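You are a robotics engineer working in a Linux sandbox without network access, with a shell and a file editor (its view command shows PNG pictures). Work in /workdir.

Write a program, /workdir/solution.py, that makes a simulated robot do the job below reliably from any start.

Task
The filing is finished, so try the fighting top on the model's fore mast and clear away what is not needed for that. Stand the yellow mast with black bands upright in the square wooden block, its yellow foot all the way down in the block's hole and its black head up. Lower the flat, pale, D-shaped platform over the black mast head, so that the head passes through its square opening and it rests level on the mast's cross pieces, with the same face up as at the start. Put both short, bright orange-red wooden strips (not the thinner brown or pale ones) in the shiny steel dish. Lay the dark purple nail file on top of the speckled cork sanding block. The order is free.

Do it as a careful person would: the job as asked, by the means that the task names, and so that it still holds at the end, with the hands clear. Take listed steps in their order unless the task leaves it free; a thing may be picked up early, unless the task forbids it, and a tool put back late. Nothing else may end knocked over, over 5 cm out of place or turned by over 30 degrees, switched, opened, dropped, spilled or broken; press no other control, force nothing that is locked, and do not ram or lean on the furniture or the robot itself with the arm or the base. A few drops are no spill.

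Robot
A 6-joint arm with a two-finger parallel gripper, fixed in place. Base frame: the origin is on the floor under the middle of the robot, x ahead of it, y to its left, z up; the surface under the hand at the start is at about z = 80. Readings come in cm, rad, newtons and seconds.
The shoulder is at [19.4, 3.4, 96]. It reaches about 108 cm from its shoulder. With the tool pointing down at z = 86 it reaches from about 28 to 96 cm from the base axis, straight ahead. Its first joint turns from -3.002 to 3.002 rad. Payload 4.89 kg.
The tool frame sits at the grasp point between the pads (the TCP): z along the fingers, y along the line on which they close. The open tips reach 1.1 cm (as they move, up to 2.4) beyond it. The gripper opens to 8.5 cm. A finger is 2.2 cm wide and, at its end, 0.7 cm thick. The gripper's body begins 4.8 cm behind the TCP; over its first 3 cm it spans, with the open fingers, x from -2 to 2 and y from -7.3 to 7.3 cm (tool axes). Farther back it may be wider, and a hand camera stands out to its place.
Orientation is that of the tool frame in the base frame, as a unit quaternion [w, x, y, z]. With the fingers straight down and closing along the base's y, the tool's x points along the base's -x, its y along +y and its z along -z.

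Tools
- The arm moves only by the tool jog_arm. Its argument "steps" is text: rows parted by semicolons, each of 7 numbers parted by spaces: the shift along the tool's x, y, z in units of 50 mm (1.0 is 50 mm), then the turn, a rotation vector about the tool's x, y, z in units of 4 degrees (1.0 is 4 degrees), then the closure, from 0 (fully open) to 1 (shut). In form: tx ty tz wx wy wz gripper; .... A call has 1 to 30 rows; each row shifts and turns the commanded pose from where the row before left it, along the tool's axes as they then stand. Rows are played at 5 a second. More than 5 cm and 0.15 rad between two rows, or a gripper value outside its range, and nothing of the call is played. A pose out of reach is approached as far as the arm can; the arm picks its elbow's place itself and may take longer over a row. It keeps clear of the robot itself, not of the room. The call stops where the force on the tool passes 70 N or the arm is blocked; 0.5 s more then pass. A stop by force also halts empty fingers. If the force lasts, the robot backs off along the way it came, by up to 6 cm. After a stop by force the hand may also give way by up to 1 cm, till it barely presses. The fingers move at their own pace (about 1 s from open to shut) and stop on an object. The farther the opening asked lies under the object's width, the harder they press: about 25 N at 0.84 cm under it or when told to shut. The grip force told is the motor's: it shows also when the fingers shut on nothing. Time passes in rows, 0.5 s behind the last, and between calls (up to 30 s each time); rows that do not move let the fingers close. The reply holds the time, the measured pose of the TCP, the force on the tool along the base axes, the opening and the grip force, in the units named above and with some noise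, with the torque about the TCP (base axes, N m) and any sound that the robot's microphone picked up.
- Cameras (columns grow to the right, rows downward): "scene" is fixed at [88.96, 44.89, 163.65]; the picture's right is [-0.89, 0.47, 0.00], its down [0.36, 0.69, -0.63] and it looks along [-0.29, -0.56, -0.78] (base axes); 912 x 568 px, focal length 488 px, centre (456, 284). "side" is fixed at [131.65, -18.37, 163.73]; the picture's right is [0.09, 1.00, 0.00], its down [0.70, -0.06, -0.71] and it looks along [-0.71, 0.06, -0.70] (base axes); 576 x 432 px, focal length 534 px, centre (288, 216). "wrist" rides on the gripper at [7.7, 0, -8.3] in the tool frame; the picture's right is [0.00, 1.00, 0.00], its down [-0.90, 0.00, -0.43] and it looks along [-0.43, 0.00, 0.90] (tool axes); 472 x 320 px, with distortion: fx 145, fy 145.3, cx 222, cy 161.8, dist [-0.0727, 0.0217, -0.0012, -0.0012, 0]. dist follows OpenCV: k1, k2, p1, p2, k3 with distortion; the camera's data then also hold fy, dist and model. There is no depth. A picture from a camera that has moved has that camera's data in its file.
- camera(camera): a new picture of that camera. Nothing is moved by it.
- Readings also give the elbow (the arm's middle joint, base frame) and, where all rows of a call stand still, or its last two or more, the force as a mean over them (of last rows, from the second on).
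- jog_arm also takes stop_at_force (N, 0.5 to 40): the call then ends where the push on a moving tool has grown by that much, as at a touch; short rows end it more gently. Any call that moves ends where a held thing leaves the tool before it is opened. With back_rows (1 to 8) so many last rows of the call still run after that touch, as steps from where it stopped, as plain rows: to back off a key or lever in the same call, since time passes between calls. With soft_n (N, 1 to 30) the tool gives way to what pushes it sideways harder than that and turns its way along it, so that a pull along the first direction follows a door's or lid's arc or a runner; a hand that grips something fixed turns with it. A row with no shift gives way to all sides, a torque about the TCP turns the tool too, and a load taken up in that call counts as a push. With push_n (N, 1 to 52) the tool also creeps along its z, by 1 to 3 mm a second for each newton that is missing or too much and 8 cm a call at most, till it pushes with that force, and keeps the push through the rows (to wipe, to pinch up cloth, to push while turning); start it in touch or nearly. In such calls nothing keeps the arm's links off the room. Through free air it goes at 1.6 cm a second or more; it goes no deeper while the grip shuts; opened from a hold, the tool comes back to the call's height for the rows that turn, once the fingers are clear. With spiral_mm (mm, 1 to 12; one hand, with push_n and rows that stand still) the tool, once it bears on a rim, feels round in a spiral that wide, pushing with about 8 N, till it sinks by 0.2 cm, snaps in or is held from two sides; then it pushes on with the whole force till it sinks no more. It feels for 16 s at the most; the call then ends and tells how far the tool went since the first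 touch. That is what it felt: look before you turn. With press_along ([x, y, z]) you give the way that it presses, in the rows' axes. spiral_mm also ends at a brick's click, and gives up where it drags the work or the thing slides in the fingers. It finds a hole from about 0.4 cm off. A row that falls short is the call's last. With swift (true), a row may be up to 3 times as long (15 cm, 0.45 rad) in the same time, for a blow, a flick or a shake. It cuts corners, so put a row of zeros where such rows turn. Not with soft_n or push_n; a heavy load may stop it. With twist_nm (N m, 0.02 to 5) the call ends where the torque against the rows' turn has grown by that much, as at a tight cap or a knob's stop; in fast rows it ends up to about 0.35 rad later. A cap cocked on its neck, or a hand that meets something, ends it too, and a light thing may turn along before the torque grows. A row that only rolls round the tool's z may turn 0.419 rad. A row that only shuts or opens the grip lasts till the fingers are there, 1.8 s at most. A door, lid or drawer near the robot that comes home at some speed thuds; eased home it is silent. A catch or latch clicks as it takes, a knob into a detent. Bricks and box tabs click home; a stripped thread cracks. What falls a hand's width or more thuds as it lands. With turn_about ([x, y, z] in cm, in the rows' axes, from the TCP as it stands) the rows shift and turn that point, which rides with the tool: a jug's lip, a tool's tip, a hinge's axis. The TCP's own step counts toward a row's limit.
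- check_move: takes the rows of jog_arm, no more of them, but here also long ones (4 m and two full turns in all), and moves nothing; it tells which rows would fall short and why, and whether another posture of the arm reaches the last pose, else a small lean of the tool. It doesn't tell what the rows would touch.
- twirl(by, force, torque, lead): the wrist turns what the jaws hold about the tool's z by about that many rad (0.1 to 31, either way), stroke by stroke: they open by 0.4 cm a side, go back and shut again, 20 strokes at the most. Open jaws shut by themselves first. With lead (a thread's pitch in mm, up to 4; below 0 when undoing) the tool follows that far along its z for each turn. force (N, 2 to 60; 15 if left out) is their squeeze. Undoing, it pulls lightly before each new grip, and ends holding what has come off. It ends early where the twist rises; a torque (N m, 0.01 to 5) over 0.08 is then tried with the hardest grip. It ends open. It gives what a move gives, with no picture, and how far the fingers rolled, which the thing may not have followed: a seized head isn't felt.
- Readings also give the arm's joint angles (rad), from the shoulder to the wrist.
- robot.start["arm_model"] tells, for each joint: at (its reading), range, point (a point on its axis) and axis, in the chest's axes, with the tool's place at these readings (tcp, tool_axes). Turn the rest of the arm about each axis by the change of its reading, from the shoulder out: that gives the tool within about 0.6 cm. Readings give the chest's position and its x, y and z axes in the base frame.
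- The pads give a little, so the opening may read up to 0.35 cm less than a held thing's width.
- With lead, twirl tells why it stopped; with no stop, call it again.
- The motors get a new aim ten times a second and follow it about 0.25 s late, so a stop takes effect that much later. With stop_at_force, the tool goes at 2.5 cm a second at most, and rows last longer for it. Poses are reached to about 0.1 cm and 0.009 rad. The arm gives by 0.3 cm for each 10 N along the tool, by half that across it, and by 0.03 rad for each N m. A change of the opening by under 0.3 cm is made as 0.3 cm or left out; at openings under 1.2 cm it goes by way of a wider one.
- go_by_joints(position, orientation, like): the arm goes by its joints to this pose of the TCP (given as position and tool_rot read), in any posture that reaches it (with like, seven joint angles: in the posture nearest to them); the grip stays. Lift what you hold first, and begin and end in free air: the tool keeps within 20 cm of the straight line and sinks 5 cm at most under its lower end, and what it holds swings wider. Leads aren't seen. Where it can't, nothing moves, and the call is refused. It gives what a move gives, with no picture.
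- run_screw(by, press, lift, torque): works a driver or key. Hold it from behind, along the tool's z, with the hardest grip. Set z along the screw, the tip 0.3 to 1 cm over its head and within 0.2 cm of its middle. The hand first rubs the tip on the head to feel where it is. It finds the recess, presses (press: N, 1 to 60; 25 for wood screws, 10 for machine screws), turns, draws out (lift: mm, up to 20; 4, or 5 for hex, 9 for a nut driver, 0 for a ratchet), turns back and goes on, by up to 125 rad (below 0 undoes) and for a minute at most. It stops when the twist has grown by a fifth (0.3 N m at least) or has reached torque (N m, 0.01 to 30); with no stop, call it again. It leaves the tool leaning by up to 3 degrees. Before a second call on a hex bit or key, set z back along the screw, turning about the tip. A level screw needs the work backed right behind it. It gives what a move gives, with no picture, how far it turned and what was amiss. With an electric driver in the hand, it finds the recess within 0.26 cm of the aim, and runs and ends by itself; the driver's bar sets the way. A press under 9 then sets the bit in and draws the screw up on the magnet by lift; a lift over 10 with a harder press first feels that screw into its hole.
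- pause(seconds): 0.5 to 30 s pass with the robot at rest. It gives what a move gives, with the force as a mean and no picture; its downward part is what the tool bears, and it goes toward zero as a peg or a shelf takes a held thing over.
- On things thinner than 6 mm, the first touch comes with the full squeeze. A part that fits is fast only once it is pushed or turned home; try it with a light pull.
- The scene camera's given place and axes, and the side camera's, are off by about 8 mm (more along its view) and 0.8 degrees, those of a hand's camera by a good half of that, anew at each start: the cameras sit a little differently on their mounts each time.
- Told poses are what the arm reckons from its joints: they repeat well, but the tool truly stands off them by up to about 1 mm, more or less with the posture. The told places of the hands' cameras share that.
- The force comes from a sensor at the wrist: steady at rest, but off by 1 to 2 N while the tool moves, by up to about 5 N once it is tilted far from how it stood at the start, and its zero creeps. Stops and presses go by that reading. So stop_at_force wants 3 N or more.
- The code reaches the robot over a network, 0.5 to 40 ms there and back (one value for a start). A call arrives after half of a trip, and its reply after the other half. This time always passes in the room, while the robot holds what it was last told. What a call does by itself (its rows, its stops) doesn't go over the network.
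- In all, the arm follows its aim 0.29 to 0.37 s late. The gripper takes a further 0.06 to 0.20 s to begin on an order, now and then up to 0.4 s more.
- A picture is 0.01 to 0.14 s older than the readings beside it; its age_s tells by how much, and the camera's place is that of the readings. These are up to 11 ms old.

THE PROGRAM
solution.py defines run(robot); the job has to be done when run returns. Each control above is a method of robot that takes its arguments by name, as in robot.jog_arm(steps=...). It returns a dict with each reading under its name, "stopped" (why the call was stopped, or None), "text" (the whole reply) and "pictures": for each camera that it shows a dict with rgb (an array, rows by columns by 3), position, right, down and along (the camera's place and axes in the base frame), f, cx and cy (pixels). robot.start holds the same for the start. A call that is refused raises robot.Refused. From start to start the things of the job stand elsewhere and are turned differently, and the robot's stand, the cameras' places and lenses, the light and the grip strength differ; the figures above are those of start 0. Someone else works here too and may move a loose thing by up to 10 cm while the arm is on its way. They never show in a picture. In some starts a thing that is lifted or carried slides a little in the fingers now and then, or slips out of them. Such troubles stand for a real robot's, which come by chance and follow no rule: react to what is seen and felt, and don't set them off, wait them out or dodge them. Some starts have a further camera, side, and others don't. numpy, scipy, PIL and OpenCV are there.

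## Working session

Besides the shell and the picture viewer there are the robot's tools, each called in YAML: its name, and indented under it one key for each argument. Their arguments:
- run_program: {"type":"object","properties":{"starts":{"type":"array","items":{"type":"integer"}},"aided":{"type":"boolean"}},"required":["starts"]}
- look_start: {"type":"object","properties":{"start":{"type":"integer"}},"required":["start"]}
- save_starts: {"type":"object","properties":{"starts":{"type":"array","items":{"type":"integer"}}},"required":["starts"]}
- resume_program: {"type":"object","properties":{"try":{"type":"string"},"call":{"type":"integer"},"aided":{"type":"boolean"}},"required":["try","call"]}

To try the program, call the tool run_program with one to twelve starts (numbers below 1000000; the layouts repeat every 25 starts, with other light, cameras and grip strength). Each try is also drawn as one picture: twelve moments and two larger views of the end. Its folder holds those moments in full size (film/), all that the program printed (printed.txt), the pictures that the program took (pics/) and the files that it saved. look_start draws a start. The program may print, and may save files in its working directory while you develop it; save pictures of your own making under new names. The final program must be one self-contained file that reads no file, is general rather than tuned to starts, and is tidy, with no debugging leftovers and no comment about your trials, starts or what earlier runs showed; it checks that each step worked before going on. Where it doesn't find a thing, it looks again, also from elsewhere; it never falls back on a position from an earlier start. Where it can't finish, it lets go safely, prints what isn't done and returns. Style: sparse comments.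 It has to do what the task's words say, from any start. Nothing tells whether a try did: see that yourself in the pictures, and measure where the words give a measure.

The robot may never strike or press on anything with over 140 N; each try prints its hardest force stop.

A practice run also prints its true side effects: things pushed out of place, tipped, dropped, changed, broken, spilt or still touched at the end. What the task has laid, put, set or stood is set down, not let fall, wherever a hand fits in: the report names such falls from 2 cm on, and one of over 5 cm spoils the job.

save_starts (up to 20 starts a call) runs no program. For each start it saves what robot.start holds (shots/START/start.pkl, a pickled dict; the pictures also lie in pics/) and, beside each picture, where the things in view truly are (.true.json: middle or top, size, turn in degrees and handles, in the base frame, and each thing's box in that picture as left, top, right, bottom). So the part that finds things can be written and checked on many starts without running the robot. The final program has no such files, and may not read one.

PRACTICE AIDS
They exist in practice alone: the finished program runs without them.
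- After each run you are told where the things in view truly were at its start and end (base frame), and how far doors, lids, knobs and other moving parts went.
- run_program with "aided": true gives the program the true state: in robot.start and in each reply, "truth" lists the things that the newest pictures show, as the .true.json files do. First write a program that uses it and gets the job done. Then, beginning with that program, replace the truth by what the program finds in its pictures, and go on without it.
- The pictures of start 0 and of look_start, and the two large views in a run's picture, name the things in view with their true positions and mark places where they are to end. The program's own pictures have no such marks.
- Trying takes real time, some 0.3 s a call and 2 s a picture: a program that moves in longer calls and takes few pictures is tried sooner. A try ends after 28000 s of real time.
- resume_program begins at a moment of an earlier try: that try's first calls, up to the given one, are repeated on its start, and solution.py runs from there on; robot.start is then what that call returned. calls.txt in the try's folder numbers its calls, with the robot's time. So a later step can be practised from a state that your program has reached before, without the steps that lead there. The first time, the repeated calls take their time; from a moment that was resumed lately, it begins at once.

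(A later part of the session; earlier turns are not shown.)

```bash
cd /workdir && cat src/c_see.py
```

```text
def ramp(x, zero, one):
    return np.clip((x - zero) / (one - zero), 0, 1)


def band(x, low, high, soft):
    return ramp(x, low - soft, low) * ramp(x, high + soft, high)


def blur(image, sigma):
    return cv2.GaussianBlur(image, (0, 0), sigma)


def speckle(light):
    """Fine contrast that has no direction, unlike wood grain and edges."""
    light = blur(light, 0.6)
    gx, gy = (cv2.Sobel(light - blur(light, 2.0), cv2.CV_32F, dx, 1 - dx) / 8 for dx in (1, 0))
    xx, yy, xy = (blur(product, 2.0) for product in (gx * gx, gy * gy, gx * gy))
    return np.sqrt(np.maximum((xx + yy) / 2 - np.hypot((xx - yy) / 2, xy), 0))


def ridges(image, size, shape=cv2.MORPH_ELLIPSE):
    """How far what is narrower than size, in pixels, stands out from its surroundings."""
    return cv2.morphologyEx(blur(image, 0.8), cv2.MORPH_TOPHAT, cv2.getStructuringElement(shape, (size, size)))


def pinkness(view):
    """Hardly changed by shade and glare; made up for where red is clipped and where the mat's green bleeds in."""
    bleed = ramp(blur(view.cue("green"), 2.5), 0, 0.15) * ramp(view.blue, 0.05, 0.1)
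    return view.red + view.blue + np.maximum(0.12 * ramp(view.rgb[..., 0], 248, 254), 0.07 * bleed)


# How well each pixel fits a material, 0 to 1. Colours are log ratios, counted from the bench's wood.
CUES = {
    "wood": lambda v: band(v.red, -0.05, 0.09, 0.05) * band(v.blue, -0.08, 0.05, 0.04) * ramp(v.light, -1.2, -0.9),
    "green": lambda v: ramp(v.red, -0.28, -0.42) * ramp(v.blue, 0.34, 0.27),
    "bare": lambda v: np.maximum(v.cue("wood"), v.cue("green")),
    "red": lambda v: ramp(v.red, 0.08, 0.27) * band(v.blue, -0.08, 0.16, 0.08),
    "purple": lambda v: ramp(np.minimum(v.red + 0.25, v.blue - 0.33), 0.04, 0.14),
    "yellow": lambda v: ramp(v.blue, -0.05, -0.14) * band(v.red, -0.08, 0.09, 0.06),
    "pale": lambda v: (band(pinkness(v), 0.088, 0.25, 0.04) * band(v.blue, 0.04, 0.18, 0.04) * ramp(v.light, -1.1, -0.8)
                       * ramp(ridges(pinkness(v), 35, cv2.MORPH_RECT), 0.025, 0.058)),
    "sliver": lambda v: (ramp(ridges(v.light + v.blue, 9), 0.04, 0.12) * ramp(ridges(v.red + v.blue, 17), 0.015, 0.04)
                         * ramp(v.red + v.blue, -0.1, -0.02)),
    "strip": lambda v: np.maximum(v.cue("red"), v.cue("sliver")),
    "steel": lambda v: np.maximum(band(v.blue, 0.14, 0.31, 0.07) * band(v.red, -0.25, -0.02, 0.07),
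                                  ramp(v.rgb.min(-1), 215, 235)),
    "dish": lambda v: np.maximum(v.cue("steel"), v.cue("red")),
    "dark": lambda v: ramp(v.light, -0.5, -1.2),
    "black": lambda v: ramp(v.light, -0.25, -0.55) * ramp(v.blue, 0.08, 0.2) * ramp(v.red, -0.44, -0.34),
    "cork": lambda v: (ramp(speckle(v.light), 0.003, 0.009) * band(blur(v.blue, 1.5), -0.13, -0.045, 0.04)
                       * band(blur(v.red, 1.5), -0.02, 0.08, 0.04)),
}


class View:
    """A picture and its camera. fix corrects the camera's told place and axes, in its own frame."""

    def __init__(self, picture, fix=np.zeros(6), wood=WOOD, hand=None):
        self.rgb = np.asarray(picture["rgb"], np.float32)
        self.told_p = np.array(picture["position"], float)
        self.told_R = Rotation.from_matrix(np.c_[picture["right"], picture["down"], picture["along"]]).as_matrix()
        self.focal = np.array([picture["f"], picture.get("fy", picture["f"])])
        self.middle = np.array([picture["cx"], picture["cy"]]) - 0.5
        self.dist = np.array(picture.get("dist", np.zeros(5)), float)
        self.hand = hand
        self.develop(fix, wood)

    def place(self, fix):
        self.p, self.R = self.told_p + self.told_R @ fix[:3], self.told_R @ rot(fix[3:])

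    def develop(self, fix, wood):
        self.place(fix)
        self.wood = wood
        red, green, blue = cv2.split(np.log(self.rgb + 8))
        self.red, self.blue = blur(red - green, 0.6) - float(wood[0]), blur(blue - green, 0.6) - float(wood[1])
        self.light = green - float(wood[2])
        self.cues = {}
        self.clear = np.pad(np.ones(np.subtract(green.shape, 4), np.float32), 2)
        if self.hand is not None:
            self.mask_hand(*self.hand)

    def mask_hand(self, p, R, width):
        tip, y = tip_reach(width), width / 2
        joint = min(y + 3.0, 6.9)
        parts = ([(1.15, y, tip), (1.15, y + 0.8, tip), (1.3, y, tip - 4.0), (1.3, y + 1.7, tip - 3.4)],
                 [(1.5, y, tip - 4.0), (1.6, joint - 1.4, tip - 3.7), (1.6, joint + 0.4, tip - 5.6),
                  (2.0, 0.6, -8.5), (2.0, 5.5, -8.5)],
                 [(1.4, -3.2, -4.8), (1.4, 3.2, -4.8), (2.0, -3.2, -8.0), (2.0, 3.2, -8.0)])
        for part, side in itertools.product(parts, (1, -1)):
            self.hide(p + np.concatenate([np.multiply(part, (front, side, 1)) for front in (1, -1)]) @ R.T)

    def hide(self, corners, margin=1):
        hull = cv2.convexHull(np.round(self.pixel(corners)).astype(np.int32))
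        cv2.fillConvexPoly(self.clear, hull, 0)
        cv2.polylines(self.clear, [hull], True, 0, 2 * margin)

    def cue(self, name):
        if name not in self.cues:
            how, _, rest = name.partition(" ")
            image = CUES[name](self) if not rest else 1 - self.cue(rest) if how == "not" else blur(self.cue(rest), 1.3)
            self.cues[name] = image.astype(np.float32)
        return self.cues[name]

    def distort(self, x, y):
        k1, k2, p1, p2, k3 = self.dist
        r = x * x + y * y
        gain = 1 + r * (k1 + r * (k2 + r * k3))
        return x * gain + 2 * p1 * x * y + p2 * (r + 2 * x * x), y * gain + p1 * (r + 2 * y * y) + 2 * p2 * x * y

    def pixel(self, points):
        q = (points - self.p) @ self.R
        flat = np.clip(q[..., :2] / np.maximum(q[..., 2:], 1e-3), -3, 3)
        return np.stack(self.distort(flat[..., 0], flat[..., 1]), -1) * self.focal + self.middle

    def on_plane(self, pixels, z):
        wanted = (pixels - self.middle) / self.focal
        flat = wanted.copy()
        for _ in range(12):
            flat += 0.9 * (wanted - np.stack(self.distort(flat[..., 0], flat[..., 1]), -1))
        rays = np.concatenate([flat, np.ones_like(flat[..., :1])], -1) @ self.R.T
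        return self.p + rays * (z - self.p[2]) / rays[..., 2:]

    def sample(self, image, points):
        """The image's values at points in the room, and whether the camera sees those points."""
        where = np.moveaxis(self.pixel(points), -1, 0)[::-1]
        return map_coordinates(image, where, order=1), map_coordinates(self.clear, where, order=0)


def grid(centre, half, pitch, yaw=0.0):
    """Points on a level plane, as rows (y) by columns (x)."""
    x, y = (pitch * np.arange(-round(h / pitch), round(h / pitch) + 1) for h in np.broadcast_to(half, 2))
    return centre + x[None, :, None] * heading(yaw) + y[:, None, None] * heading(yaw + np.pi / 2)


def chart(views, cue, points, unseen=0.0):
    """A cue at the points, taken mostly from the nearest camera that sees each."""
    total, weights = 1e-9 * unseen, 1e-9
    for view in views:
        value, seen = view.sample(view.cue(cue), points)
        weight = seen * (30 / np.linalg.norm(points - view.p, axis=-1)) ** 6
        total, weights = total + weight * value, weights + weight
    return (total / weights).astype(np.float32)


def patch(x0, x1, y0, y1, nx, ny, z=0.0):
    return np.array([(x, y, z) for x in np.linspace(x0, x1, nx) for y in np.linspace(y0, y1, ny)])


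def arc(radius, count=32, start=0.0, span=2 * np.pi):
    return np.array([radius * heading(start + span * k / count) for k in range(count)])


def bar(cue, length, width, inset, outset, sharp_ends=True):
    """A rectangle of one material with something else on each of its sides."""
    x, y, count = length / 2, width / 2, int(2 * length)
    left, middle, right = np.array_split(patch(inset - x, x - inset, inset - y, y - inset, count, 2 + int(width)), 3)
    sides = [patch(inset - x, x - inset, s * (y + outset), s * (y + outset), count, 1) for s in (1, -1)]
    ends = [patch(s * (x + outset), s * (x + outset + 0.4), -y / 2, y / 2, 2, 4) for s in (1, -1)]
    ends = ends if sharp_ends else [np.concatenate(sides + ends)]
    return [(cue, points) for points in (middle, left, right)] + [("not " + cue, points) for points in sides + ends]


def top_outline(grow):
    """The platform's edge: straight toward +x, rounded toward -x."""
    x, y = TOP[0] / 2 + grow, TOP[1] / 2 + grow
    angles = np.linspace(-1.45, 1.45, 22)
    bow = np.c_[-0.3 - (x - 0.3) * np.cos(angles) ** 0.6, y * np.sign(angles) * np.abs(np.sin(angles)) ** 0.8, 0 * angles]
    return np.concatenate([bow, patch(0, x - 0.3, -y, y, 5, 2), patch(x, x, -y, y, 1, 14)])


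def top_opening(grow):
    x, y = 1.42 + grow, 1.55 + grow
    return np.concatenate([patch(-x, x, -y, y, 6, 2), patch(-x, x, 0.8, 1.2, 2, 2), patch(-x, x, -1.2, -0.8, 2, 2)]) + (0.07, 0, 0)


def along_mast(stations, across, tilt=MAST_TILT):
    """Points on a lying mast, counted from its foot, in a frame at its grip with x toward the foot."""
    return np.array([((MAST_GRIP - s) * np.cos(tilt), y, (s - MAST_GRIP) * np.sin(tilt))
                     for s in stations for y in across])


class Shape:
    """Materials expected at points of a thing's own frame, whose origin is rise above what it lies on."""

    def __init__(self, rise, period, pitch, parts, enough, middle=0.0):
        self.rise, self.period, self.pitch, self.parts, self.enough = rise, period, pitch, parts, enough
        self.radius = max(np.linalg.norm(points, axis=1).max() for _, points in parts)
        self.span = np.abs(np.concatenate([points for _, points in parts]))[:, :2].max(0)
        self.middle = middle
        self.level_parts = [(cue, points) for cue, points in parts if abs(points[:, 2].mean()) < 1]

    def rate(self, view, poses, how="", unseen=0.5):
        """For each pose (x, y, z, yaw, slope), how well each part matches."""
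        (cos, level), (sin, rise) = (f(poses[:, 3:].T[..., None]) for f in (np.cos, np.sin))
        marks = []
        for cue, points in self.parts:
            x, y, z = points.T
            x, z = level * x - rise * z, rise * x + level * z
            room = poses[:, None, :3] + np.stack([cos * x - sin * y, sin * x + cos * y, z], -1)
            value, seen = view.sample(view.cue(how + cue), room)
            marks.append(((value * seen).sum(1) + unseen * 0.04 * len(points)) / (seen.sum(1) + 0.04 * len(points)))
        return np.array(marks)

    def refine(self, view, rough, unseen=0.3, loose=False):
        """The best fit near a rough one; parts out of sight score as unseen. A loose thing may be propped up."""
        pose, turn = np.array([*rough.p, rough.yaw, rough.slope]), bool(self.period) / self.radius
        ray = (view.p - rough.p) / (view.p - rough.p)[2]
        ways = [(1, 0, 0, 0, 0), (0, 1, 0, 0, 0), (0, 0, 0, turn, 0)] + loose * [(*2 * ray, 0, 0), (0, 0, 0, 0, 2 * turn)]
        moves = np.array(list(itertools.product((0, -1, 1), repeat=len(ways)))) @ ways
        for step in np.repeat((0.3, 0.15, 0.07, 0.03), 4):
            poses = pose + step * moves
            pose = poses[self.blend(self.rate(view, poses, "soft "), self.parts).argmax()]
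        return Thing(pose[:3], pose[3], self.rate(view, pose[None], "", unseen).min(), pose[4])

    def gauge(self, thing, first, second):
        """A long thing seen in a first picture, at the height and slope at which it also fits a second."""
        rises = np.array(list(itertools.product(np.arange(-0.15, 7, 0.15), repeat=2)))
        a, b = (first.on_plane(first.pixel(thing.p + along * thing.axes()[:, 0]), BENCH + self.rise + rise[:, None])
                for along, rise in zip((-8, 8), rises.T))
        x, y, z = (b - a).T
        poses = np.c_[(a + b) / 2, np.arctan2(y, x), np.arctan2(z, np.hypot(x, y))]
        best = poses[(self.blend(self.rate(second, poses, "soft "), self.parts) - 0.005 * rises.sum(1)).argmax()]
        return self.refine(second, Thing(best[:3], best[3], 0, best[4]), 0.9)

    @staticmethod
    def blend(marks, parts):
        return np.exp(np.average(np.log(marks + 0.05), 0, [len(points) ** 0.5 for _, points in parts]))

    def search(self, views, centre, reach, z, count, allowed=lambda points: True):
        """The best few poses within reach of a centre, as Things."""
        rim = int(self.radius / self.pitch) + 2
        points = grid(at_height(centre, z), reach + rim * self.pitch, self.pitch)
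        charts = {cue: chart(views, cue, points, 0.4) for cue in {cue for cue, _ in self.level_parts}}
        cue, own = self.parts[0]
        spread = max(self.pitch, np.linalg.norm(own, axis=1).min()) / self.pitch
        near = cv2.dilate(np.uint8(charts[cue] > 0.3), np.ones((2 * int(spread) + 1,) * 2))
        rows, columns = np.nonzero(near * allowed(points) * (np.linalg.norm(points - at_height(centre, z), axis=-1) < reach))
        flat = rows * points.shape[1] + columns
        best, yaws = np.zeros(len(flat)), np.zeros(len(flat))
        for yaw in np.arange(0, self.period or 1e-3, 2 * self.pitch / self.radius):
            marks, live = [], np.arange(len(flat))
            for cue, own in self.level_parts:
                shifts = np.round(own @ rot(yaw * UP).T / self.pitch).astype(int) @ (1, points.shape[1], 0)
                marks.append(charts[cue].ravel()[flat[live, None] + shifts].mean(1))
                keep = marks[-1] > 0.2
                marks, live = [mark[keep] for mark in marks], live[keep]
            if len(live):
                score = np.sqrt(self.blend(np.array(marks), self.level_parts) * np.min(marks, 0))
                better = score > best[live]
                best[live[better]], yaws[live[better]] = score[better], yaw
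        spots, found = points[rows, columns], []
        while len(found) < count and best.any():
            k = best.argmax()
            found.append(Thing(spots[k], yaws[k], best[k]))
            best[self.covers(found[-1], spots)] = 0
        return found

    def covers(self, thing, points, margin=0.0):
        return np.all(np.abs((points - thing.p) @ rot(thing.yaw * UP))[..., :2] < self.span + margin, -1)

    def settle(self, view, rough, **how):
        """The best fit near a rough one, or near its half turn."""
        turned = Thing(rough.p + 2 * self.middle * heading(rough.yaw), rough.yaw + np.pi, 0)
        fits = [self.refine(view, thing, **how) for thing in ([rough, turned] if self.period > np.pi else [rough])]
        return max(fits, key=lambda fit: fit.score)

    def find(self, view, centre, reach, z, count=3, **how):
        """The sure matches in one picture, the best first."""
        fits = [self.settle(view, rough, **how) for rough in self.search([view], centre, reach, z, count)]
        sure = []
        for fit in sorted(fits, key=lambda fit: -fit.score):
            if fit.score > self.enough and not any(self.covers(other, fit.p) for other in sure):
                sure.append(fit)
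        return sure


class Thing(namedtuple("Thing", "p yaw score slope", defaults=[0.0])):
    def axes(self):
        return rot(self.yaw * UP) @ rot([0, -self.slope, 0])


SHAPES = {
    "strip": Shape(0.2, np.pi, 0.2, bar("red", *STRIP, 0.19, 0.26), 0.6),
    "pale strip": Shape(0.25, np.pi, 0.2, bar("sliver", STRIP[0] - 0.2, 0.3, 0.12, 0.45), 0.69),
    "file": Shape(0.2, np.pi, 0.35, bar("purple", *FILE, 0.3, 0.25, False), 0.5),
    "laid file": Shape(CORK[2] + 0.2, np.pi, 0.35, bar("purple", *FILE, 0.3, 0.25, False)
                       + [("cork", np.concatenate([patch(-3, 3, s * 1.8, s * 2.4, 9, 3) for s in (1, -1)]))], 0.55),
    "cork": Shape(CORK[2], np.pi, 0.5, bar("cork", *CORK[:2], 0.25, 0.8), 0.62),
    "top": Shape(0.2, 2 * np.pi, 0.3, [
        ("pale", top_outline(-0.25)), ("pale", top_opening(0.25)),
        ("not pale", top_opening(-0.25)), ("not pale", top_outline(0.25))], 0.6),
    "dish": Shape(DISH[1], 0, 0.4, [("steel", np.concatenate([arc(3.6, 20), arc(2.3, 12), arc(1.0, 6)]))]
                  + [("dish", arc(DISH[0] - 0.4, 10, k * np.pi / 4, np.pi / 2)) for k in range(8)]
                  + [("not steel", arc(DISH[0] + 0.45, 48)), ("bare", arc(DISH[0] + 1.2))], 0.66),
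    "block": Shape(BLOCK[1], 0, 0.2, [("dark", arc(0.35, 8))] + [
        ("wood", np.concatenate([arc(r, 5, k * np.pi / 2, np.pi / 2) for r in (1.3, 2.2, 3.2)])) for k in range(4)], 0.7),
    "mast": Shape(MAST_RADIUS + MAST_GRIP * np.sin(MAST_TILT), 2 * np.pi, 0.35, [
        ("yellow", along_mast(np.r_[0.4, 1.4, 2.6, MAST_BANDS[0] + 1.2 + 2.4 * np.arange(-1, 7)], (-0.3, 0.3))),
        ("not yellow", along_mast(np.arange(1, 22, 1.5), (-0.85, 0.85))),
        ("not yellow", along_mast((-0.5, -0.8), (-0.3, 0.3))),
        ("black", along_mast(np.arange(26.6, 29, 0.4), (-0.15, 0.15)))], 0.62, MAST_GRIP - MAST_TREES / 2),
    "head": Shape(BLOCK[1] - HOLE[1] + MAST_LENGTH - 0.5, 0, 0.15, [
        ("black", arc(0.3, 8)), ("not black", arc(0.85, 16)), ("not black", arc(1.4, 16))], 0.8),
}


def count_strips(view, dish):
    """How many strips lie in the dish: by their red area, and one by one where they show a pale side."""
    floor = at_height(dish.p, BENCH + DISH_FLOOR + 0.3)
    points = grid(floor, DISH[0], 0.1)
    points = points[np.linalg.norm(points - floor, axis=-1) < DISH[0] - 1.05]
    redness = view.rgb[..., 0] - np.exp(view.wood[0] - 0.12) * view.rgb[..., 1]
    redness = view.sample(redness * (view.cue("red") > 0.05), points)[0]
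    area = (redness > max(np.percentile(redness, 99) / 2, 5)).sum() * 0.1 ** 2 / (STRIP[0] * STRIP[1])
    return int(area > 0.5) + int(area > 1.6) + len(SHAPES["pale strip"].find(view, floor, 3.4, floor[2]))


def strip_on_rim(view, dish):
    """The direction in which a strip sticks out over the dish's rim, or None."""
    ring = arc(DISH[0] - 0.15, 120)
    red = chart([view], "red", dish.p + ring)
    return unit(ring[red.argmax()]) if red.max() > 0.7 else None


def rim_tint(view, top):
    """Above zero where the platform shows its rim, which is yellower than the deck by more than the ground can make it."""
    def ring(image, inner, outer):
        points = top.p + np.array([top_outline(grow) for grow in np.linspace(inner, outer, 4)]) @ top.axes().T
        return view.sample(image, points)[0].mean(0)

    red, blue = (ring(image, -0.4, -0.25) - ring(image, -0.9, -0.65) for image in (view.red, view.blue))
    on_mat = ring(view.red, 0.4, 0.7) < -0.2
    return np.median(np.where(on_mat, -1.6 * blue - 0.003, red - blue - 0.02))


def find_mat(views, centre):
    """The rectangle of the mat's size that holds the most green; its y axis points toward the centre."""
    best = Thing(centre, 0.0, 0.0)
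    for yaw in np.radians(np.arange(0, 180, 2)):
        points = grid(at_height(centre, BENCH + MAT_THICK), 130, 1.0, yaw)
        share = cv2.blur(chart(views, "green", points, 0.3), MAT)
        if share.max() > best.score:
            best = Thing(points.reshape(-1, 3)[share.argmax()], yaw, share.max())
    return best._replace(yaw=best.yaw + np.pi * ((centre - best.p) @ heading(best.yaw + np.pi / 2) < 0))


def patch_shifts(first, second, half, slack, least):
    """Where square patches of one chart lie in another: (row, column) and shift (x, y), in cells."""
    (a, a_seen), (b, b_seen) = first, second
    rim = half + slack
    for row, column in itertools.product(range(rim, len(a) - rim, half), repeat=2):
        small, large = (np.s_[row - r:row + r + 1, column - r:column + r + 1] for r in (half, rim))
        if not (a_seen[small].all() and b_seen[small].all()):
            continue
        match = cv2.matchTemplate(b[large], a[small], cv2.TM_CCOEFF_NORMED)
        _, peak, _, (x, y) = cv2.minMaxLoc(match)
        if peak < least or not (0 < x < 2 * slack and 0 < y < 2 * slack):
            continue
        m = match[y - 1:y + 2, x - 1:x + 2]
        skew = (m[0, 2] + m[2, 0] - m[0, 0] - m[2, 2]) / 4
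        curve = np.array([[2 * peak - m[1, 0] - m[1, 2], skew], [skew, 2 * peak - m[0, 1] - m[2, 1]]])
        flat, sharp = np.linalg.eigvalsh(curve)
        if flat > 0.2 * sharp:
            slope = np.array([m[1, 2] - m[1, 0], m[2, 1] - m[0, 1]]) / 2
            yield (row, column), np.subtract((x, y), slack) + np.linalg.solve(curve, slope)


def calibrate(views, centre):
    """The hand camera's error of place and aim, from making its pictures of the mat agree; and the misfit left."""
    fix, misfit = np.zeros(6), np.inf
    for lines, half, slack, pitch in ((0, 4, 2.0, 0.2), (0, 3, 0.8, 0.1), (1, 2, 0.35, 0.07), (1, 2, 0.25, 0.07)):
        points, charts = grid(centre, 24, pitch), []
        for view in views:
            view.develop(fix, view.wood)
            view.clear = cv2.erode(view.clear, np.ones((7, 7) if fix.any() else (21, 21)))
            image, seen = view.sample(view.light - blur(view.light, 3) if lines else view.red, points)
            seen = (seen > 0) & (np.linalg.norm(points - view.p, axis=-1) < (30 if lines else 45))
            if lines:
                seen &= view.sample(blur(view.red, 1), points)[0] < -0.33
            charts.append((image, seen))
        pairs = []
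        for i, j in itertools.combinations(range(len(views)), 2):
            found = list(patch_shifts(charts[i], charts[j], int(half / pitch), int(slack / pitch), 0.5 if lines else 0.8))
            if found:
                here = np.array([points[cell] for cell, _ in found])
                there = here + pitch * np.array([(*shift, 0) for _, shift in found])
                pairs.append((views[i], views[i].pixel(here), views[j], views[j].pixel(there)))
        if sum(len(pair[1]) for pair in pairs) < 12:
            return fix, np.inf

        def errors(trial):
            for view in views:
                view.place(trial)
            gaps = [(a.on_plane(at_a, centre[2]) - b.on_plane(at_b, centre[2]))[:, :2].ravel() for a, at_a, b, at_b in pairs]
            return np.concatenate(gaps + [0.05 * trial[:3], 3 * trial[3:]])

        fit = least_squares(errors, fix, loss="soft_l1", f_scale=0.04 if lines else 0.1, x_scale=[1] * 3 + [0.02] * 3)
        fix, misfit = fit.x, np.median(np.abs(fit.fun))
    return fix, misfit


def edge(view, points, normal, low, high, rising=True):
    """How far along the normal from a row of points the picture steps from dark to bright, and by how much."""
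    offsets = np.arange(low - 0.25, high + 0.25, 0.01)
    where = np.moveaxis(view.pixel(points + offsets[:, None, None] * normal), -1, 0)[::-1]
    profile = map_coordinates(view.rgb[..., 1], where, order=3).mean(1)
    slope = gaussian_filter(profile, 4, order=1) * (1 if rising else -1)
    peak = 25 + slope[25:-25].argmax()
    near = np.s_[peak - 25:peak + 26]
    weight = np.maximum(slope[near] - 0.35 * slope[peak], 1e-9)
    return np.average(offsets[near], weights=weight), slope[near].sum() / profile[near].max()


def row(middle, way, half, count=9):
    return middle + np.linspace(-half, half, count)[:, None] * way


def square_block(view, block):
    """The block with its yaw, from its clearest top edge, and with the middle of its hole, from the hole's edges."""
    yaws = np.radians(np.arange(0, 360, 1.5))
    sides = np.array([row(block.p + BLOCK[0] / 2 * heading(yaw), heading(yaw + np.pi / 2), 3.2, 17) for yaw in yaws])
    out = np.array([heading(yaw) for yaw in yaws])[:, None]
    step = view.sample(view.light, sides - 0.25 * out)[0] - view.sample(view.light, sides + 0.25 * out)[0]
    contrast = (np.abs(step.mean(1)) - step.std(1) / 2).clip(0).reshape(4, -1)
    best = contrast.sum(0).argmax()
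    side = contrast[:, best].argmax() * contrast.shape[1] + best
    yaw, rising = yaws[side], step[side].mean() < 0
    for _ in range(2):
        out, along = heading(yaw), heading(yaw + np.pi / 2)
        right, left = (edge(view, row(block.p + BLOCK[0] / 2 * out + s * along, along, 1.2), out, -0.4, 0.4, rising)[0]
                       for s in (-2.0, 2.0))
        yaw += np.arctan2(right - left, 4.0)
    p = block.p
    for way in [heading(yaw + k * np.pi / 2) for k in (0, 1, 0, 1)]:
        ahead, behind = (edge(view, row(p, np.cross(UP, way), 0.3), s * way, 0.25, 0.95)[0] for s in (1, -1))
        p = p + way * (ahead - behind) / 2
    return Thing(p, yaw, block.score)


def band_shift(view, foot, axis, bands=MAST_BANDS):
    """How far the mast's black bands stand toward the head from where they are expected, and how clear they are."""
    shifts = np.arange(-1.15, 1.15, 0.02)
    side = unit(np.cross(axis, view.p - foot))
    front = foot + MAST_RADIUS * np.cross(side, axis)
    stations = shifts[:, None, None, None] + np.reshape(bands, (-1, 1, 1)) + np.array([-0.4, 0, 0.4])[:, None]
    light = view.sample(view.light, front + stations[..., None] * axis + np.array([-0.15, 0.15])[:, None] * side)[0].mean(-1)
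    depth = (np.minimum(light[..., 0], light[..., 2]) - light[..., 1]).clip(-0.1, 0.6).mean(1)
    depth = gaussian_filter(depth, 3)
    return shifts[depth.argmax()], depth.max()


def foot_on_block(view, guess, yaw, limit):
    """The middle of the mast's foot as it stands on the block, less than limit ahead of the guess."""
    ahead, left = heading(yaw), heading(yaw + np.pi / 2)
    foot = guess + ahead * edge(view, row(guess + MAST_RADIUS * ahead, left, 0.25), ahead, -2.6, limit)[0]
    for reach in (0.45, 0.25):
        face = row(foot + MAST_RADIUS * ahead + 1.2 * UP, UP, 0.5)
        (plus, _), (minus, _) = (edge(view, face, s * left, MAST_RADIUS - reach, MAST_RADIUS + reach) for s in (1, -1))
        foot = foot + left * (plus - minus) / 2
    front, contrast = edge(view, row(foot + MAST_RADIUS * ahead, left, 0.3), ahead, -0.3, 0.3)
    if contrast < 0.15 or not 0.9 < plus + minus < 1.45:
        raise Trouble("the mast's foot can't be made out")
    return foot + front * ahead
```

```bash
cd /workdir && cat src/d_scout.py
```

```text
NAMES = {"strip": "orange strip", "file": "nail file", "top": "platform", "cork": "sanding block",
         "dish": "dish", "block": "wooden block", "mast": "mast"}

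# Looks over the bench: along the mat, toward the robot, height, turn and pitch of the hand.
BENCH_LOOKS = ((36, 28, 22, 0, 0.25), (0, 26, 22, 0, 0.25), (-36, 26, 22, 0, 0.25), (-18, 2, 18, 0, 0), (8, -2, 18, 0, 0))
CLOSE_LOOKS = ([(along, 30, 15, 0, 0) for along in (46, 23, 0, -23, -46)]
               + [(along * way, toward, 14, 0, 0) for toward, way in ((8, 1), (-10, -1)) for along in (-22, 0, 22)])
MAT_LOOKS = ((0, 8, 13, -np.pi / 2, 0), (0, 8, 13, np.pi / 2, 0), (0, 8, 16, 0, 0.35))

# Room left for the machines at the back of the bench, beyond the mat's ends: along, toward the robot, height.
MACHINES = (((-56, -45), (-20, 3), (3, 25)), ((-76, -64), (4, 22), (3, 14)), ((41, 56), (-20, 5), (3, 17)))


def kind(name):
    return name.split()[-1]


def outline(length, width):
    return patch(-length / 2, length / 2, -width / 2, width / 2, 2 + int(length / 4), 2)


OUTLINES = {
    "strip": outline(*STRIP),
    "file": outline(*FILE),
    "top": outline(*TOP),
    "mast": along_mast(np.linspace(0, MAST_LENGTH, 12), [0]),
    "upright": np.outer(np.linspace(0, MAST_LENGTH, 12), UP),
}

# The tops of the things that stand up from the bench.
TOPS = {
    "dish": arc(DISH[0]),
    "cork": grid(np.zeros(3), np.divide(CORK[:2], 2), 0.5).reshape(-1, 3),
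    "block": grid(np.zeros(3), BLOCK[0] / 2, 0.76).reshape(-1, 3),
    "mast": along_mast(np.arange(0, MAST_LENGTH, 0.7), (-0.5, 0.5)),
}


class Load:
    """A held thing, with its origin and axes in the tool frame."""

    def __init__(self, name, origin, axes):
        self.name, self.origin, self.axes = name, origin, axes
        self.points = origin + OUTLINES[name] @ axes.T

    def pose(self, p, yaw):
        """The tool's pose that holds the thing level at p."""
        R = rot(yaw * UP) @ self.axes.T
        return p - R @ self.origin, R


class Scout:
    """Finds things with the hand camera."""

    def __init__(self, arm):
        self.arm = arm
        self.fix, self.wood = np.zeros(6), WOOD
        self.mat = None
        self.views, self.first_views = [], []
        self.known, self.fallen = {}, set()

    def shoot(self):
        arm = self.arm
        picture = arm.robot.camera(camera="wrist")["pictures"]["wrist"]
        view = View(picture, self.fix, self.wood, (arm.true_p, arm.true_R, arm.width))
        if arm.load and arm.load.name in ("strip", "file", "top"):
            self.follow_load(view)
            view.hide(arm.true_p + arm.load.points @ arm.true_R.T, 6)
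        return view

    def follow_load(self, view):
        """See whether a flat thing has shifted in the fingers."""
        arm, load = self.arm, self.arm.load
        axes = arm.true_R @ load.axes
        if axes[2, 2] > 0.998:
            shape = SHAPES[load.name]
            fit = shape.refine(view, Thing(arm.true_p + arm.true_R @ load.origin, bearing(axes[:, 0]), 0), 0.9)
            if fit.score > shape.enough:
                origin = arm.true_R.T @ (fit.p - arm.true_p)
                arm.load = Load(load.name, origin * (1, 0, 1), load.axes)

    def from_mat(self, p):
        return ((p - self.mat.p) @ rot(self.mat.yaw * UP))[..., :2]

    def on_mat(self, p, margin=0.0):
        return np.all(np.abs(self.from_mat(p)) < np.divide(MAT, 2) + margin, -1)

    def in_work_area(self, p):
        """On or near the mat, or on the bench before it."""
        along, toward = np.moveaxis(self.from_mat(p), -1, 0)
        return self.on_mat(p, 11) | ((8 < toward) & (toward < 58) & (np.abs(along) < np.where(toward > 24, 75, 62)))

    def rest(self, name, thing):
        """The thing as it would lie on the bench or the mat."""
        return Thing(at_height(thing.p, BENCH + MAT_THICK * self.on_mat(thing.p) + SHAPES[name].rise), thing.yaw, thing.score)

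    def intrusion(self, name, p, R, width):
        """How deep the hand would reach into the tall things, other than the one named."""
        tops = [thing.p + TOPS[other] @ thing.axes().T for other, thing in self.known.items() if other in TOPS and other != name]
        return max([0] + [-gap(points, hand_at(p, R, width)) for points in tops])

    def sweep(self, looks):
        views = []
        for along, toward, height, turn, pitch in looks:
            spot = self.mat.p + rot(self.mat.yaw * UP) @ (along, toward, height)
            R = facing(self.mat.yaw + np.pi / 2 + turn, pitch)
            with suppress(Blocked):
                self.arm.reach((self.arm.within_reach(spot + rise * UP, R), R) for rise in (0, 8, 16))
                views.append(self.shoot())
        return views

    def look_round(self, looks=BENCH_LOOKS):
        self.views = self.sweep(looks) or self.views

    def get_bearings(self):
        """Find the mat, look over the bench and calibrate the hand camera's place and colours."""
        arm, base = self.arm, self.arm.model.base
        views = [View(picture) for name, picture in arm.robot.start["pictures"].items() if name != "wrist"]
        self.mat = find_mat(views, base)
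        for swing in (-0.3, 0.3, -0.9, 0.9):
            if self.mat.score < 0.5:
                arm.travel(at_height(base + 55 * heading(swing), BENCH + 30), facing(swing + np.pi, 0.4))
                views.append(self.shoot())
                self.mat = find_mat(views, base)
        if self.mat.score < 0.4:
            raise Missing("the cutting mat was not found")
        boxes = [list(itertools.product(*(np.linspace(*span, 5) for span in box))) for box in MACHINES]
        arm.machines = self.mat.p + np.concatenate(boxes) @ rot(self.mat.yaw * UP).T
        self.look_round()
        for shift in (0, -10, 10):
            self.views += self.sweep([(along + shift, *rest) for along, *rest in MAT_LOOKS])
            close = [view for view in self.views if self.on_mat(view.p)]
            self.fix, misfit = calibrate(close, self.mat.p + 4 * heading(self.mat.yaw + np.pi / 2))
            if misfit < 0.025:
                break
        border = grid(at_height(self.mat.p, BENCH) + 33 * heading(self.mat.yaw + np.pi / 2), (35, 6), 0.5, self.mat.yaw)
        samples = []
        for view in self.views:
            view.develop(self.fix, np.zeros(3))
            (red, seen), (blue, _), (light, _) = (view.sample(image, border) for image in (view.red, view.blue, view.light))
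            samples.append(np.stack([red, blue, light], -1)[seen > 0])
        self.wood = np.median(np.concatenate(samples), 0)
        for view in self.views:
            view.develop(self.fix, self.wood)
        self.first_views = self.views
        for name in TOPS:
            for lead in self.leads(name)[:1]:
                self.known[name] = lead

    def leads(self, name):
        """Where the pictures of the whole bench suggest a thing, the likeliest first."""
        shape, fits, leads = SHAPES[name], [], []
        middle = self.mat.p + 15 * heading(self.mat.yaw + np.pi / 2)
        for rough in shape.search(self.views, middle, 75, BENCH + shape.rise, 10, self.in_work_area):
            nearest = sorted(self.views, key=lambda view: apart(view.p, rough.p))[:3]
            fits += [shape.settle(view, self.rest(name, rough), loose=name in self.fallen) for view in nearest]
        for fit in sorted(fits, key=lambda fit: -fit.score):
            if fit.score > 0.25 and all(apart(fit.p, lead.p) > 6 for lead in leads):
                leads.append(fit)
        return leads

    def look_at(self, name, thing, side=0.0):
        """A picture from a hand's length away; a long thing runs across it where there is room for that."""
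        arm, shape = self.arm, SHAPES[name]
        p = thing.p + 1.5 * shape.middle * heading(thing.yaw)
        yaw = bearing(arm.model.base - p) + side
        if shape.period and shape.radius > 5:
            yaw += wrap(thing.yaw + np.pi / 2 - yaw, np.pi)
        if arm.closure and not arm.load:
            arm.open_to(JAW)
        options = itertools.product((0, 0.35, -0.3, 0.7), (11, 18), (0, 0.8, -0.8, 1.6, -1.6))
        turns = ((facing(yaw + turn, pitch), distance) for pitch, distance, turn in options)
        arm.reach((p - distance * R[:, 2], R) for R, distance in turns)
        return self.shoot()

    def sight(self, name, view, lead, wanted):
        """The best match near a lead, also one that shows only in part; None if there is none."""
        shape, loose = SHAPES[name], name in self.fallen
        glimpses = shape.find(view, lead.p, 14, lead.p[2], 4, unseen=shape.enough + 0.05, loose=loose)
        fits = [shape.refine(view, fit if loose else self.rest(name, fit), loose=loose)
                for fit in glimpses if wanted(fit) and self.in_work_area(fit.p)]
        return max(fits, key=lambda fit: fit.score - 0.01 * apart(fit.p, lead.p), default=None)

    def inspect(self, name, lead, wanted):
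        """Look closely near a lead, and again where it shows off-centre or in part. Returns the thing and its picture."""
        lead = self.rest(name, lead)
        for _ in range(3):
            view = self.look_at(name, lead)
            lead, last = self.sight(name, view, lead, wanted), lead
            if not lead:
                break
            if lead.score > SHAPES[name].enough and apart(lead.p, last.p) < 4:
                if name in self.fallen:
                    lead = SHAPES[name].gauge(lead, view, self.look_at(name, lead, np.pi))
                    if lead.score < 0.3:
                        break
                self.known[name] = square_block(view, lead) if name == "block" else lead
                return self.known[name], view
        return None

    def find_fallen_strip(self, place, dish):
        """Look at a place from all sides. A strip that shows a pale side is known by lying where no other sliver lay."""
        def outside(strip):
            return apart(view.on_plane(view.pixel(strip.p), dish.p[2]), dish.p) > DISH[0] + 0.1

        def new(strip):
            sliver, red = (chart(self.first_views, cue, grid(strip.p, (2.2, 0.4), 0.2, strip.yaw)).mean(1).max()
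                           for cue in ("sliver", "red"))
            return outside(strip) and (sliver < 0.35 or red > 0.25 * sliver)

        lead = self.rest("strip", Thing(place, 0.0, 0))
        for side in (0, 2.1, -2.1):
            with suppress(Blocked):
                view = self.look_at("strip", lead, side)
                for name, wanted in (("strip", outside), ("pale strip", new)):
                    strip = self.sight(name, view, lead, wanted)
                    if strip and strip.score > SHAPES[name].enough:
                        return name, strip, view
        return None

    def rim_is_up(self, top, view):
        """Whether the platform lies rim up, as it does at the start, judged from three sides."""
        tints = [rim_tint(view, top)]
        for side in (2.1, -2.1):
            with suppress(Blocked):
                view = self.look_at("top", top, side)
                fit = SHAPES["top"].refine(view, top)
                if fit.score > SHAPES["top"].enough:
                    tints.append(rim_tint(view, fit))
        return np.median(tints) > 0

    def hunches(self, name, wanted):
        """Where to look for a thing: where it was last, then where old, new and closer pictures suggest."""
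        if name in self.known and wanted(self.known[name]):
            yield self.known[name]
        for looks, count in (((), 2), (BENCH_LOOKS, 3), (CLOSE_LOOKS, 4)):
            self.look_round(looks)
            yield from itertools.islice(filter(wanted, self.leads(name)), count)

    def locate(self, name, wanted=lambda thing: True):
        """A thing and a close picture of it."""
        for lead in self.hunches(name, wanted):
            with suppress(Blocked):
                if found := self.inspect(name, lead, wanted):
                    return found
        raise Missing(f"the {NAMES[kind(name)]} was not found")

    def confirm(self, name, thing):
        """The thing as seen from here, provided that it is still in its place."""
        fit = SHAPES[name].refine(self.shoot(), thing, 0.9)
        if fit.score < 0.25 or apart(fit.p, thing.p) > 1.2:
            raise Trouble(f"the {NAMES[kind(name)]} is not where it was")
        return fit

    def bare(self, points, vacated=None):
        """Whether the points lie on bare mat or bench, or where the platform has just been."""
        bare = blur(chart(self.views, "bare", points), 1.0) > 0.7
        if vacated:
            bare |= SHAPES["top"].covers(vacated, points, 1.2)
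        return bare & ~SHAPES["block"].covers(self.known["block"], points, 0.8)

    def free_spots(self, size, yaw, vacated=None):
        """Places where a rectangle lies wholly on bare ground, the nearest to the hand first."""
        points = grid(self.mat.p, 55, 0.5, yaw)
        along, toward = np.moveaxis(self.from_mat(points), -1, 0)
        near = (np.abs(along) < MAT[0] / 2 + 5) & (-MAT[1] / 2 < toward) & (toward < MAT[1] / 2 + 22)
        free = cv2.erode(np.uint8(near & self.bare(points, vacated)), np.ones((int(2 * size[1]), int(2 * size[0]))))
        return sorted(points[::3, ::3][free[::3, ::3] > 0], key=lambda p: apart(p, self.arm.p))
```

```bash
cd /workdir && sed -n 1,300p src/e_job.py
```

```text
Grasp = namedtuple("Grasp", "along turn pitch width opening cost")


def grasps(*kinds):
    """Grasps across a lying thing, from either side and at several pitches, for kinds (along, turn, width, opening, cost)."""
    return [Grasp(along, turn + flip, pitch, width, opening, cost + 2 * abs(pitch))
            for along, turn, width, opening, cost in kinds for flip in (0, np.pi) for pitch in (0, -0.3, 0.35, 0.7)]


GRASPS = {
    "strip": grasps(*[(x, 0, STRIP[1], 1.7, 0.15 * abs(x)) for x in (0, 0.8, -0.8, 1.6, -1.6)]),
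    "file": grasps(*[(x, 0, FILE[1], 2.9, 0.06 * abs(x)) for x in np.arange(-8, 8.5, 1)]),
    "top": grasps((0, np.pi / 2, TOP[0], 6.8, 0), (1.0, 0, TOP[1], 8.15, 1.5)),
    "mast": grasps(*[(x, 0, 2 * MAST_RADIUS, 3.0, 0.06 * abs(x + 8)) for x in (-10, -8, -6, -4)]),
}
STANDING_GRASP = Grasp(0, 0, MAST_ANGLE - MAST_TILT, 2 * MAST_RADIUS, 3.4, 0)
TURNING_GRASP = Grasp(0, np.pi / 2, 1.05, TOP[0], 6.8, 0)
TURN_OVER = rot([0, -1.83, 0])


def grasp_pose(name, thing, grasp):
    """The pose at which the open finger tips touch what the thing lies on."""
    R = thing.axes() @ facing(grasp.turn, grasp.pitch)
    spot = thing.p + thing.axes() @ (grasp.along, 0, -SHAPES[name].rise)
    return spot - R @ (-PAD_HALF * np.sign(grasp.pitch), 0, tip_reach(grasp.opening)), R


def footprint(grasp):
    """Where the fingers come down and close, with a margin, in the thing's frame."""
    inner, outer = grasp.width / 2 + 0.4, grasp.opening / 2 + FINGER + 0.25
    pads = np.concatenate([patch(-PAD_HALF - 0.3, PAD_HALF + 0.3, s * inner, s * outer, 15, 7) for s in (1, -1)])
    return (pads + (PAD_HALF * np.sign(grasp.pitch), 0, 0)) @ rot(grasp.turn * UP).T + (grasp.along, 0, 0)


def mast_in(block):
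    """Points on the mast as it will stand in the block."""
    foot = block.p - HOLE[1] * UP
    return foot + np.concatenate([OUTLINES["upright"][1:], arc(3.8, 8) + MAST_TREES * UP])


class Job:
    def __init__(self, robot):
        self.arm = Arm(robot)
        self.scout = Scout(self.arm)
        self.failed = []
        self.source = None
        self.dish_view = None
        self.slips, self.nudges = [], []
        self.laid = self.standing = self.head = self.seat = None
        self.seated = self.tumbled = False

    def failures(self, thing):
        return [grasp for grasp, spot in self.failed if apart(spot, thing.p) < 2]

    def choose_grasp(self, name, thing, view, options):
        """The grasp whose fingers come down most freely, and for which the arm has room."""
        scout, costs = self.scout, []
        ground = "green" if scout.on_mat(thing.p) else "wood"
        for grasp in options:
            p, R = grasp_pose(name, thing, grasp)
            pads = thing.p + (footprint(grasp) - SHAPES[name].rise * UP) @ thing.axes().T
            clutter = 1 - chart([view] + scout.views, ground, pads, 0.9).mean()
            failures = sum(0.5 * (used == grasp) + 0.7 * (abs(used.along - grasp.along) < 0.5) for used in self.failures(thing))
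            awkward = abs(wrap(thing.yaw + grasp.turn - bearing(self.arm.model.base - p)))
            costs.append(grasp.cost + 10 * clutter + 6 * scout.intrusion(name, p, R, grasp.opening) + failures + 0.05 * awkward)
        for k in np.argsort(costs):
            p, R = grasp_pose(name, thing, options[k])
            if min(self.arm.room(p, R), self.arm.room(p + 6 * UP, R)) >= ROOM:
                return options[k]
        raise Blocked(f"the {NAMES[kind(name)]} is out of reach")

    def pick(self, name, thing, view, options=None):
        grasp = self.choose_grasp(name, thing, view, options or GRASPS[kind(name)])
        self.failed.append((grasp, thing.p))
        self.grip(name, thing, grasp)
        self.failed.pop()
        self.arm.move(self.arm.p + 3 * UP)

    def grip(self, name, thing, grasp, height=5.0, depth=0.8):
        """Come down on a thing from a height, feel as far as depth for what it lies on, and close on it."""
        arm = self.arm
        p, R = grasp_pose(name, thing, grasp)
        arm.open_to(grasp.opening)
        arm.travel(p + height * UP, R)
        if arm.move(p + HOVER * UP, step=0.5, guard=4):
            raise Trouble(f"something is in the way of the {NAMES[kind(name)]}")
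        thing = self.scout.confirm(name, thing)
        p, R = grasp_pose(name, thing, grasp)
        name = kind(name)
        arm.move(p + HOVER * UP, R)
        touched = arm.lower(p[2] - depth, slow=depth + 0.6)
        if arm.true_p[2] > p[2] + 1.0:
            raise Trouble(f"something is in the way of the {NAMES[name]}")
        middle = thing.p + (touched and name != "mast") * (arm.true_p[2] - p[2]) * UP
        if touched:
            arm.move(arm.p + (tip_reach(grasp.width) - tip_reach(arm.width) - PRELOAD) * UP)
        arm.shut()
        if not -0.35 < arm.width - grasp.width < 0.25:
            arm.open_to(grasp.opening)
            raise Trouble(f"the fingers missed the {NAMES[name]}")
        self.source = (name, arm.p, arm.R)
        arm.load = Load(name, R.T @ (middle - arm.true_p) * (1, 0, 1), R.T @ thing.axes())
        arm.gripped = arm.width

    def draw(self, spot, *ways):
        """Bring the shut finger tips down to a spot, or onto what lies there, and draw them the first way that has room."""
        arm, strokes = self.arm, []
        toward = bearing(arm.model.base - spot)
        for way, pitch, turn in itertools.product(ways, (0, 0.35, 0.7, 1.0), (0, 4, 1, 7, 3, 5, 2, 6)):
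            R = facing(toward + wrap(bearing(way) + np.pi / 2 - toward, np.pi) + turn * np.pi / 4, pitch)
            p = spot - R @ (-PAD_HALF * np.sign(pitch), 0, tip_reach(0))
            if len(strokes) < 12 and not self.scout.intrusion("dish", p, R, 0) and all(
                    arm.room(p + share * way, R) >= ROOM for share in (0, 0.3, 0.6, 1)):
                strokes.append((p, R, way))
        arm.shut()
        p, _, way = strokes[arm.reach((p + 4 * UP, R) for p, R, _ in strokes)]
        arm.lower(p[2])
        arm.move(arm.p + way, step=0.4, guard=12)
        arm.move(arm.p + 4 * UP)

    def hover(self, places, height=HOVER):
        """Carry the load over the first of the places (p, yaw) that the arm can serve, and return that."""
        load = self.arm.load
        places = [place for place in places if self.arm.posture(*load.pose(*place)) is not None]
        return places[self.arm.reach(load.pose(p + height * UP, yaw) for p, yaw in places)]

    def set_down(self, p, yaw, slack=1.2):
        """Lower the load until it rests at p, and let go."""
        arm = self.arm
        goal, R = arm.load.pose(p, yaw)
        arm.move(at_height(goal, arm.p[2]), R)
        start = arm.p
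        if not arm.lower(goal[2] - slack, slow=slack + 0.6) or arm.true_p[2] > goal[2] + slack:
            arm.move(start)
            raise Trouble(f"the {NAMES[arm.load.name]} did not come to rest where it should")
        arm.open_to(arm.width + 0.9)
        arm.move(at_height(arm.p, max(start[2], arm.p[2] + 3)))

    def park(self, size, handy):
        """Lay the load on a free spot where handy(thing) holds."""
        name = self.arm.load.name
        vacated = self.scout.known["top"] if name == "top" else None
        square = self.inward(self.arm.p, self.scout.mat.yaw + np.pi / 2 * np.arange(4))
        for yaw in square + [yaw + np.pi / 4 for yaw in square]:
            for spot in self.scout.free_spots(size, yaw, vacated):
                middle = OUTLINES[name].mean(0) * (1, 1, 0)
                thing = self.scout.rest(name, Thing(spot - rot(yaw * UP) @ middle, yaw, 1))
                if handy(thing) and self.arm.room(*self.arm.load.pose(thing.p, yaw)) >= ROOM:
                    self.set_down(*self.hover([(thing.p, yaw)]))
                    self.scout.known[name] = thing
                    return
        self.put_back()
        raise Blocked(f"no free place for the {NAMES[name]}")

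    def put_back(self):
        """Lay the load down where it came from."""
        if self.arm.load:
            _, p, R = self.source
            self.arm.travel(p + 4 * UP, R)
            self.arm.lower(p[2] - 1.0, slow=1.6)
            self.arm.open_to(self.arm.width + 0.9)
            self.arm.move(self.arm.p + 4 * UP)

    def inward(self, p, yaws):
        """The load's yaws, those first that turn the camera toward the robot."""
        toward = bearing(self.arm.model.base - p)
        return sorted(yaws, key=lambda yaw: abs(wrap(bearing(self.arm.load.pose(p, yaw)[1][:, 0]) - toward)))

    def strips_cleared(self):
        dish, self.dish_view = self.scout.locate("dish")
        return count_strips(self.dish_view, dish) >= 2 and strip_on_rim(self.dish_view, dish) is None

    def take_strip(self, dish):
        """Take a strip, first one that slipped; or, where the fingers can't get round it, make way for them."""
        scout = self.scout
        place, found = next(((place, found) for place in self.slips if (found := scout.find_fallen_strip(place, dish))), (None, None))
        out = strip_on_rim(self.dish_view, dish)
        if not found and out is not None and self.nudges.count("rim") < 2:
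            self.nudges.append("rim")
            return self.draw(dish.p + 8.2 * out + 0.15 * UP, -4.8 * out)
        name, strip, view = found or ("strip", *scout.locate("strip", lambda strip: apart(strip.p, dish.p) > DISH[0] - 0.7))
        if apart(strip.p, dish.p) < DISH[0] + 2.2 and "dish" not in self.nudges:
            self.nudges.append("dish")
            shift = min(3.3, DISH[0] + 2.9 - apart(strip.p, dish.p))
            return self.draw(at_height(dish.p, BENCH + DISH_FLOOR + 1.0), (3.8 + shift) * unit(at_height(dish.p - strip.p, 0)))
        if len(self.failures(strip)) >= 2:
            self.failed = []
            way = max(arc(3, 12), key=lambda way: max(
                chart([view], ground, grid(strip.p + way, (3.2, 2), 0.3, strip.yaw)).mean() for ground in ("wood", "green")))
            return self.draw(strip.p + 0.12 * way - 0.4 * UP, way)
        self.pick(name, strip, view)
        self.slips = [other for other in self.slips if other is not place]
        return None

    def clear_strip(self):
        scout = self.scout
        if self.arm.load:
            dish, view = scout.locate("dish")
        else:
            dish, view = scout.known["dish"], self.dish_view
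            self.take_strip(dish)
        if not self.arm.load:
            return
        floor = at_height(dish.p, BENCH + DISH_FLOOR + SHAPES["strip"].rise)
        places = [(floor + side * heading(yaw + np.pi / 2), yaw)
                  for yaw in self.inward(floor, np.radians(np.arange(0, 360, 10))) for side in (1.2, -1.2)]
        needed = patch(-STRIP[0] / 2, STRIP[0] / 2, -1.6, 1.6, 20, 17)
        places.sort(key=lambda place: int(chart([view], "strip", place[0] + needed @ rot(place[1] * UP).T).sum() / 4))
        p, yaw = self.hover(places, DISH[1] - DISH_FLOOR + HOVER)
        self.set_down(p + scout.confirm("dish", dish).p - dish.p, yaw)
        scout.known.pop("strip", None)

    def file_laid(self):
        if not self.laid:
            return False
        found = SHAPES["laid file"].find(self.scout.look_at("laid file", self.laid), self.laid.p, 12, self.laid.p[2])
        self.laid = found[0] if found else None
        return bool(found)

    def lay_file(self):
        scout = self.scout
        # A fallen file may lie on the sanding block and hide it.
        if self.arm.load or "file" not in scout.fallen:
            scout.locate("cork")
        if not self.arm.load:
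            self.pick("file", *scout.locate("file"))
        cork, rise = scout.known["cork"], SHAPES["file"].rise * UP
        _, yaw = self.hover([(cork.p + rise, yaw) for yaw in self.inward(cork.p, (cork.yaw, cork.yaw + np.pi))])
        middle = (cork.p + scout.confirm("cork", cork).p) / 2 + rise
        self.set_down(middle, yaw)
        self.laid = scout.known["file"] = Thing(middle, yaw, 1)

    def top_handy(self, top, block, room=2 * ROOM, cost=0.0):
        """Whether the arm gets at the platform, by a grasp of that cost or less, once the mast stands."""
        poses = (grasp_pose("top", top, grasp) for grasp in GRASPS["top"] if grasp.cost <= cost)
        return any(all(self.arm.room(p + z * UP, R, obstacle=mast_in(block)) > room for z in (0, 6)) for p, R in poses)

    def clear_way_for_top(self, block):
        with suppress(Missing, Blocked):
            top, view = self.scout.locate("top")
            if not self.top_handy(top, block, ROOM):
                self.pick("top", top, view)
                self.park((10.5, 10.5), lambda top: self.top_handy(top, block))

    def take_mast(self):
        """Grip the mast near its foot, slantwise, so that a turn of the hand stands it up."""
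        arm, scout = self.arm, self.scout

        def handy(mast):
            p, R = grasp_pose("mast", mast, STANDING_GRASP)
            flat = abs(mast.slope) < 0.06 and mast.p[2] < scout.rest("mast", mast).p[2] + 0.5
            free = not scout.intrusion("mast", p, R, STANDING_GRASP.opening + 1)
            return flat and free and min(arm.room(p, R), arm.room(p + 6 * UP, R)) >= ROOM

        mast, view = scout.locate("mast")
        if not handy(mast):
            scout.look_round()
            self.pick("mast", mast, view)
            self.park((MAST_LENGTH + 3, 9), handy)
            mast, view = scout.locate("mast")
        self.pick("mast", mast, view, [STANDING_GRASP])
        arm.load = Load("upright", arm.load.points[0], facing(0, -MAST_ANGLE).T)

    def come_to_block(self):
        """Hold the mast upright over the block. Returns the block, turned to the side that the camera is on."""
        arm, scout = self.arm, self.scout
        block = scout.known["block"]

        def merit(yaw):
            room = min(arm.room(*arm.load.pose(block.p + shift, yaw)) for shift in (4 * UP, -HOLE[1] * UP, 7 * heading(yaw)))
            return min(room, 2 * ROOM) - abs(np.cos(yaw - bearing(arm.model.base - block.p)))

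        for _ in range(4):
            yaws = sorted(block.yaw + np.pi / 2 * np.arange(4), key=merit, reverse=True)
            _, yaw = self.hover([(block.p - 2.2 * heading(yaw), yaw) for yaw in yaws], 4)
            view = scout.shoot()
            found = SHAPES["block"].find(view, block.p, 12, block.p[2])
            seen = square_block(view, found[0]) if found else scout.locate("block")[0]
            block, last = seen._replace(yaw=yaw + wrap(seen.yaw - yaw, np.pi / 2)), block
            scout.known["block"] = block
            if found and apart(block.p, last.p) < 1.0 and abs(block.yaw - yaw) < 0.1:
                return block
        raise Trouble("the wooden block can't be made out")

    def sight_foot(self, block):
        """Touch the mast down beside and behind the hole, to set it straight and see where its foot is. Returns the block."""
        arm = self.arm
        for side, limit in ((np.pi / 2, 2.6), (np.pi, 0.6), (np.pi, 0.6), (np.pi, 0.6)):
            p, R = arm.load.pose(block.p + 2.2 * heading(block.yaw + side), block.yaw)
            arm.move(p + 1.5 * UP, R)
            if not arm.lower(p[2] - 1.5, slow=3.0):
                raise Trouble("the mast's foot did not meet the block")
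            view = self.scout.shoot()
            fit = SHAPES["block"].refine(view, block)
            if fit.score < 0.5 or apart(fit.p, block.p) > 0.8:
                raise Trouble("the wooden block is not where it was")
            block = block._replace(p=square_block(view, fit).p)
            foot = foot_on_block(view, at_height(arm.true_p + arm.true_R @ arm.load.origin, block.p[2]), block.yaw, limit)
```

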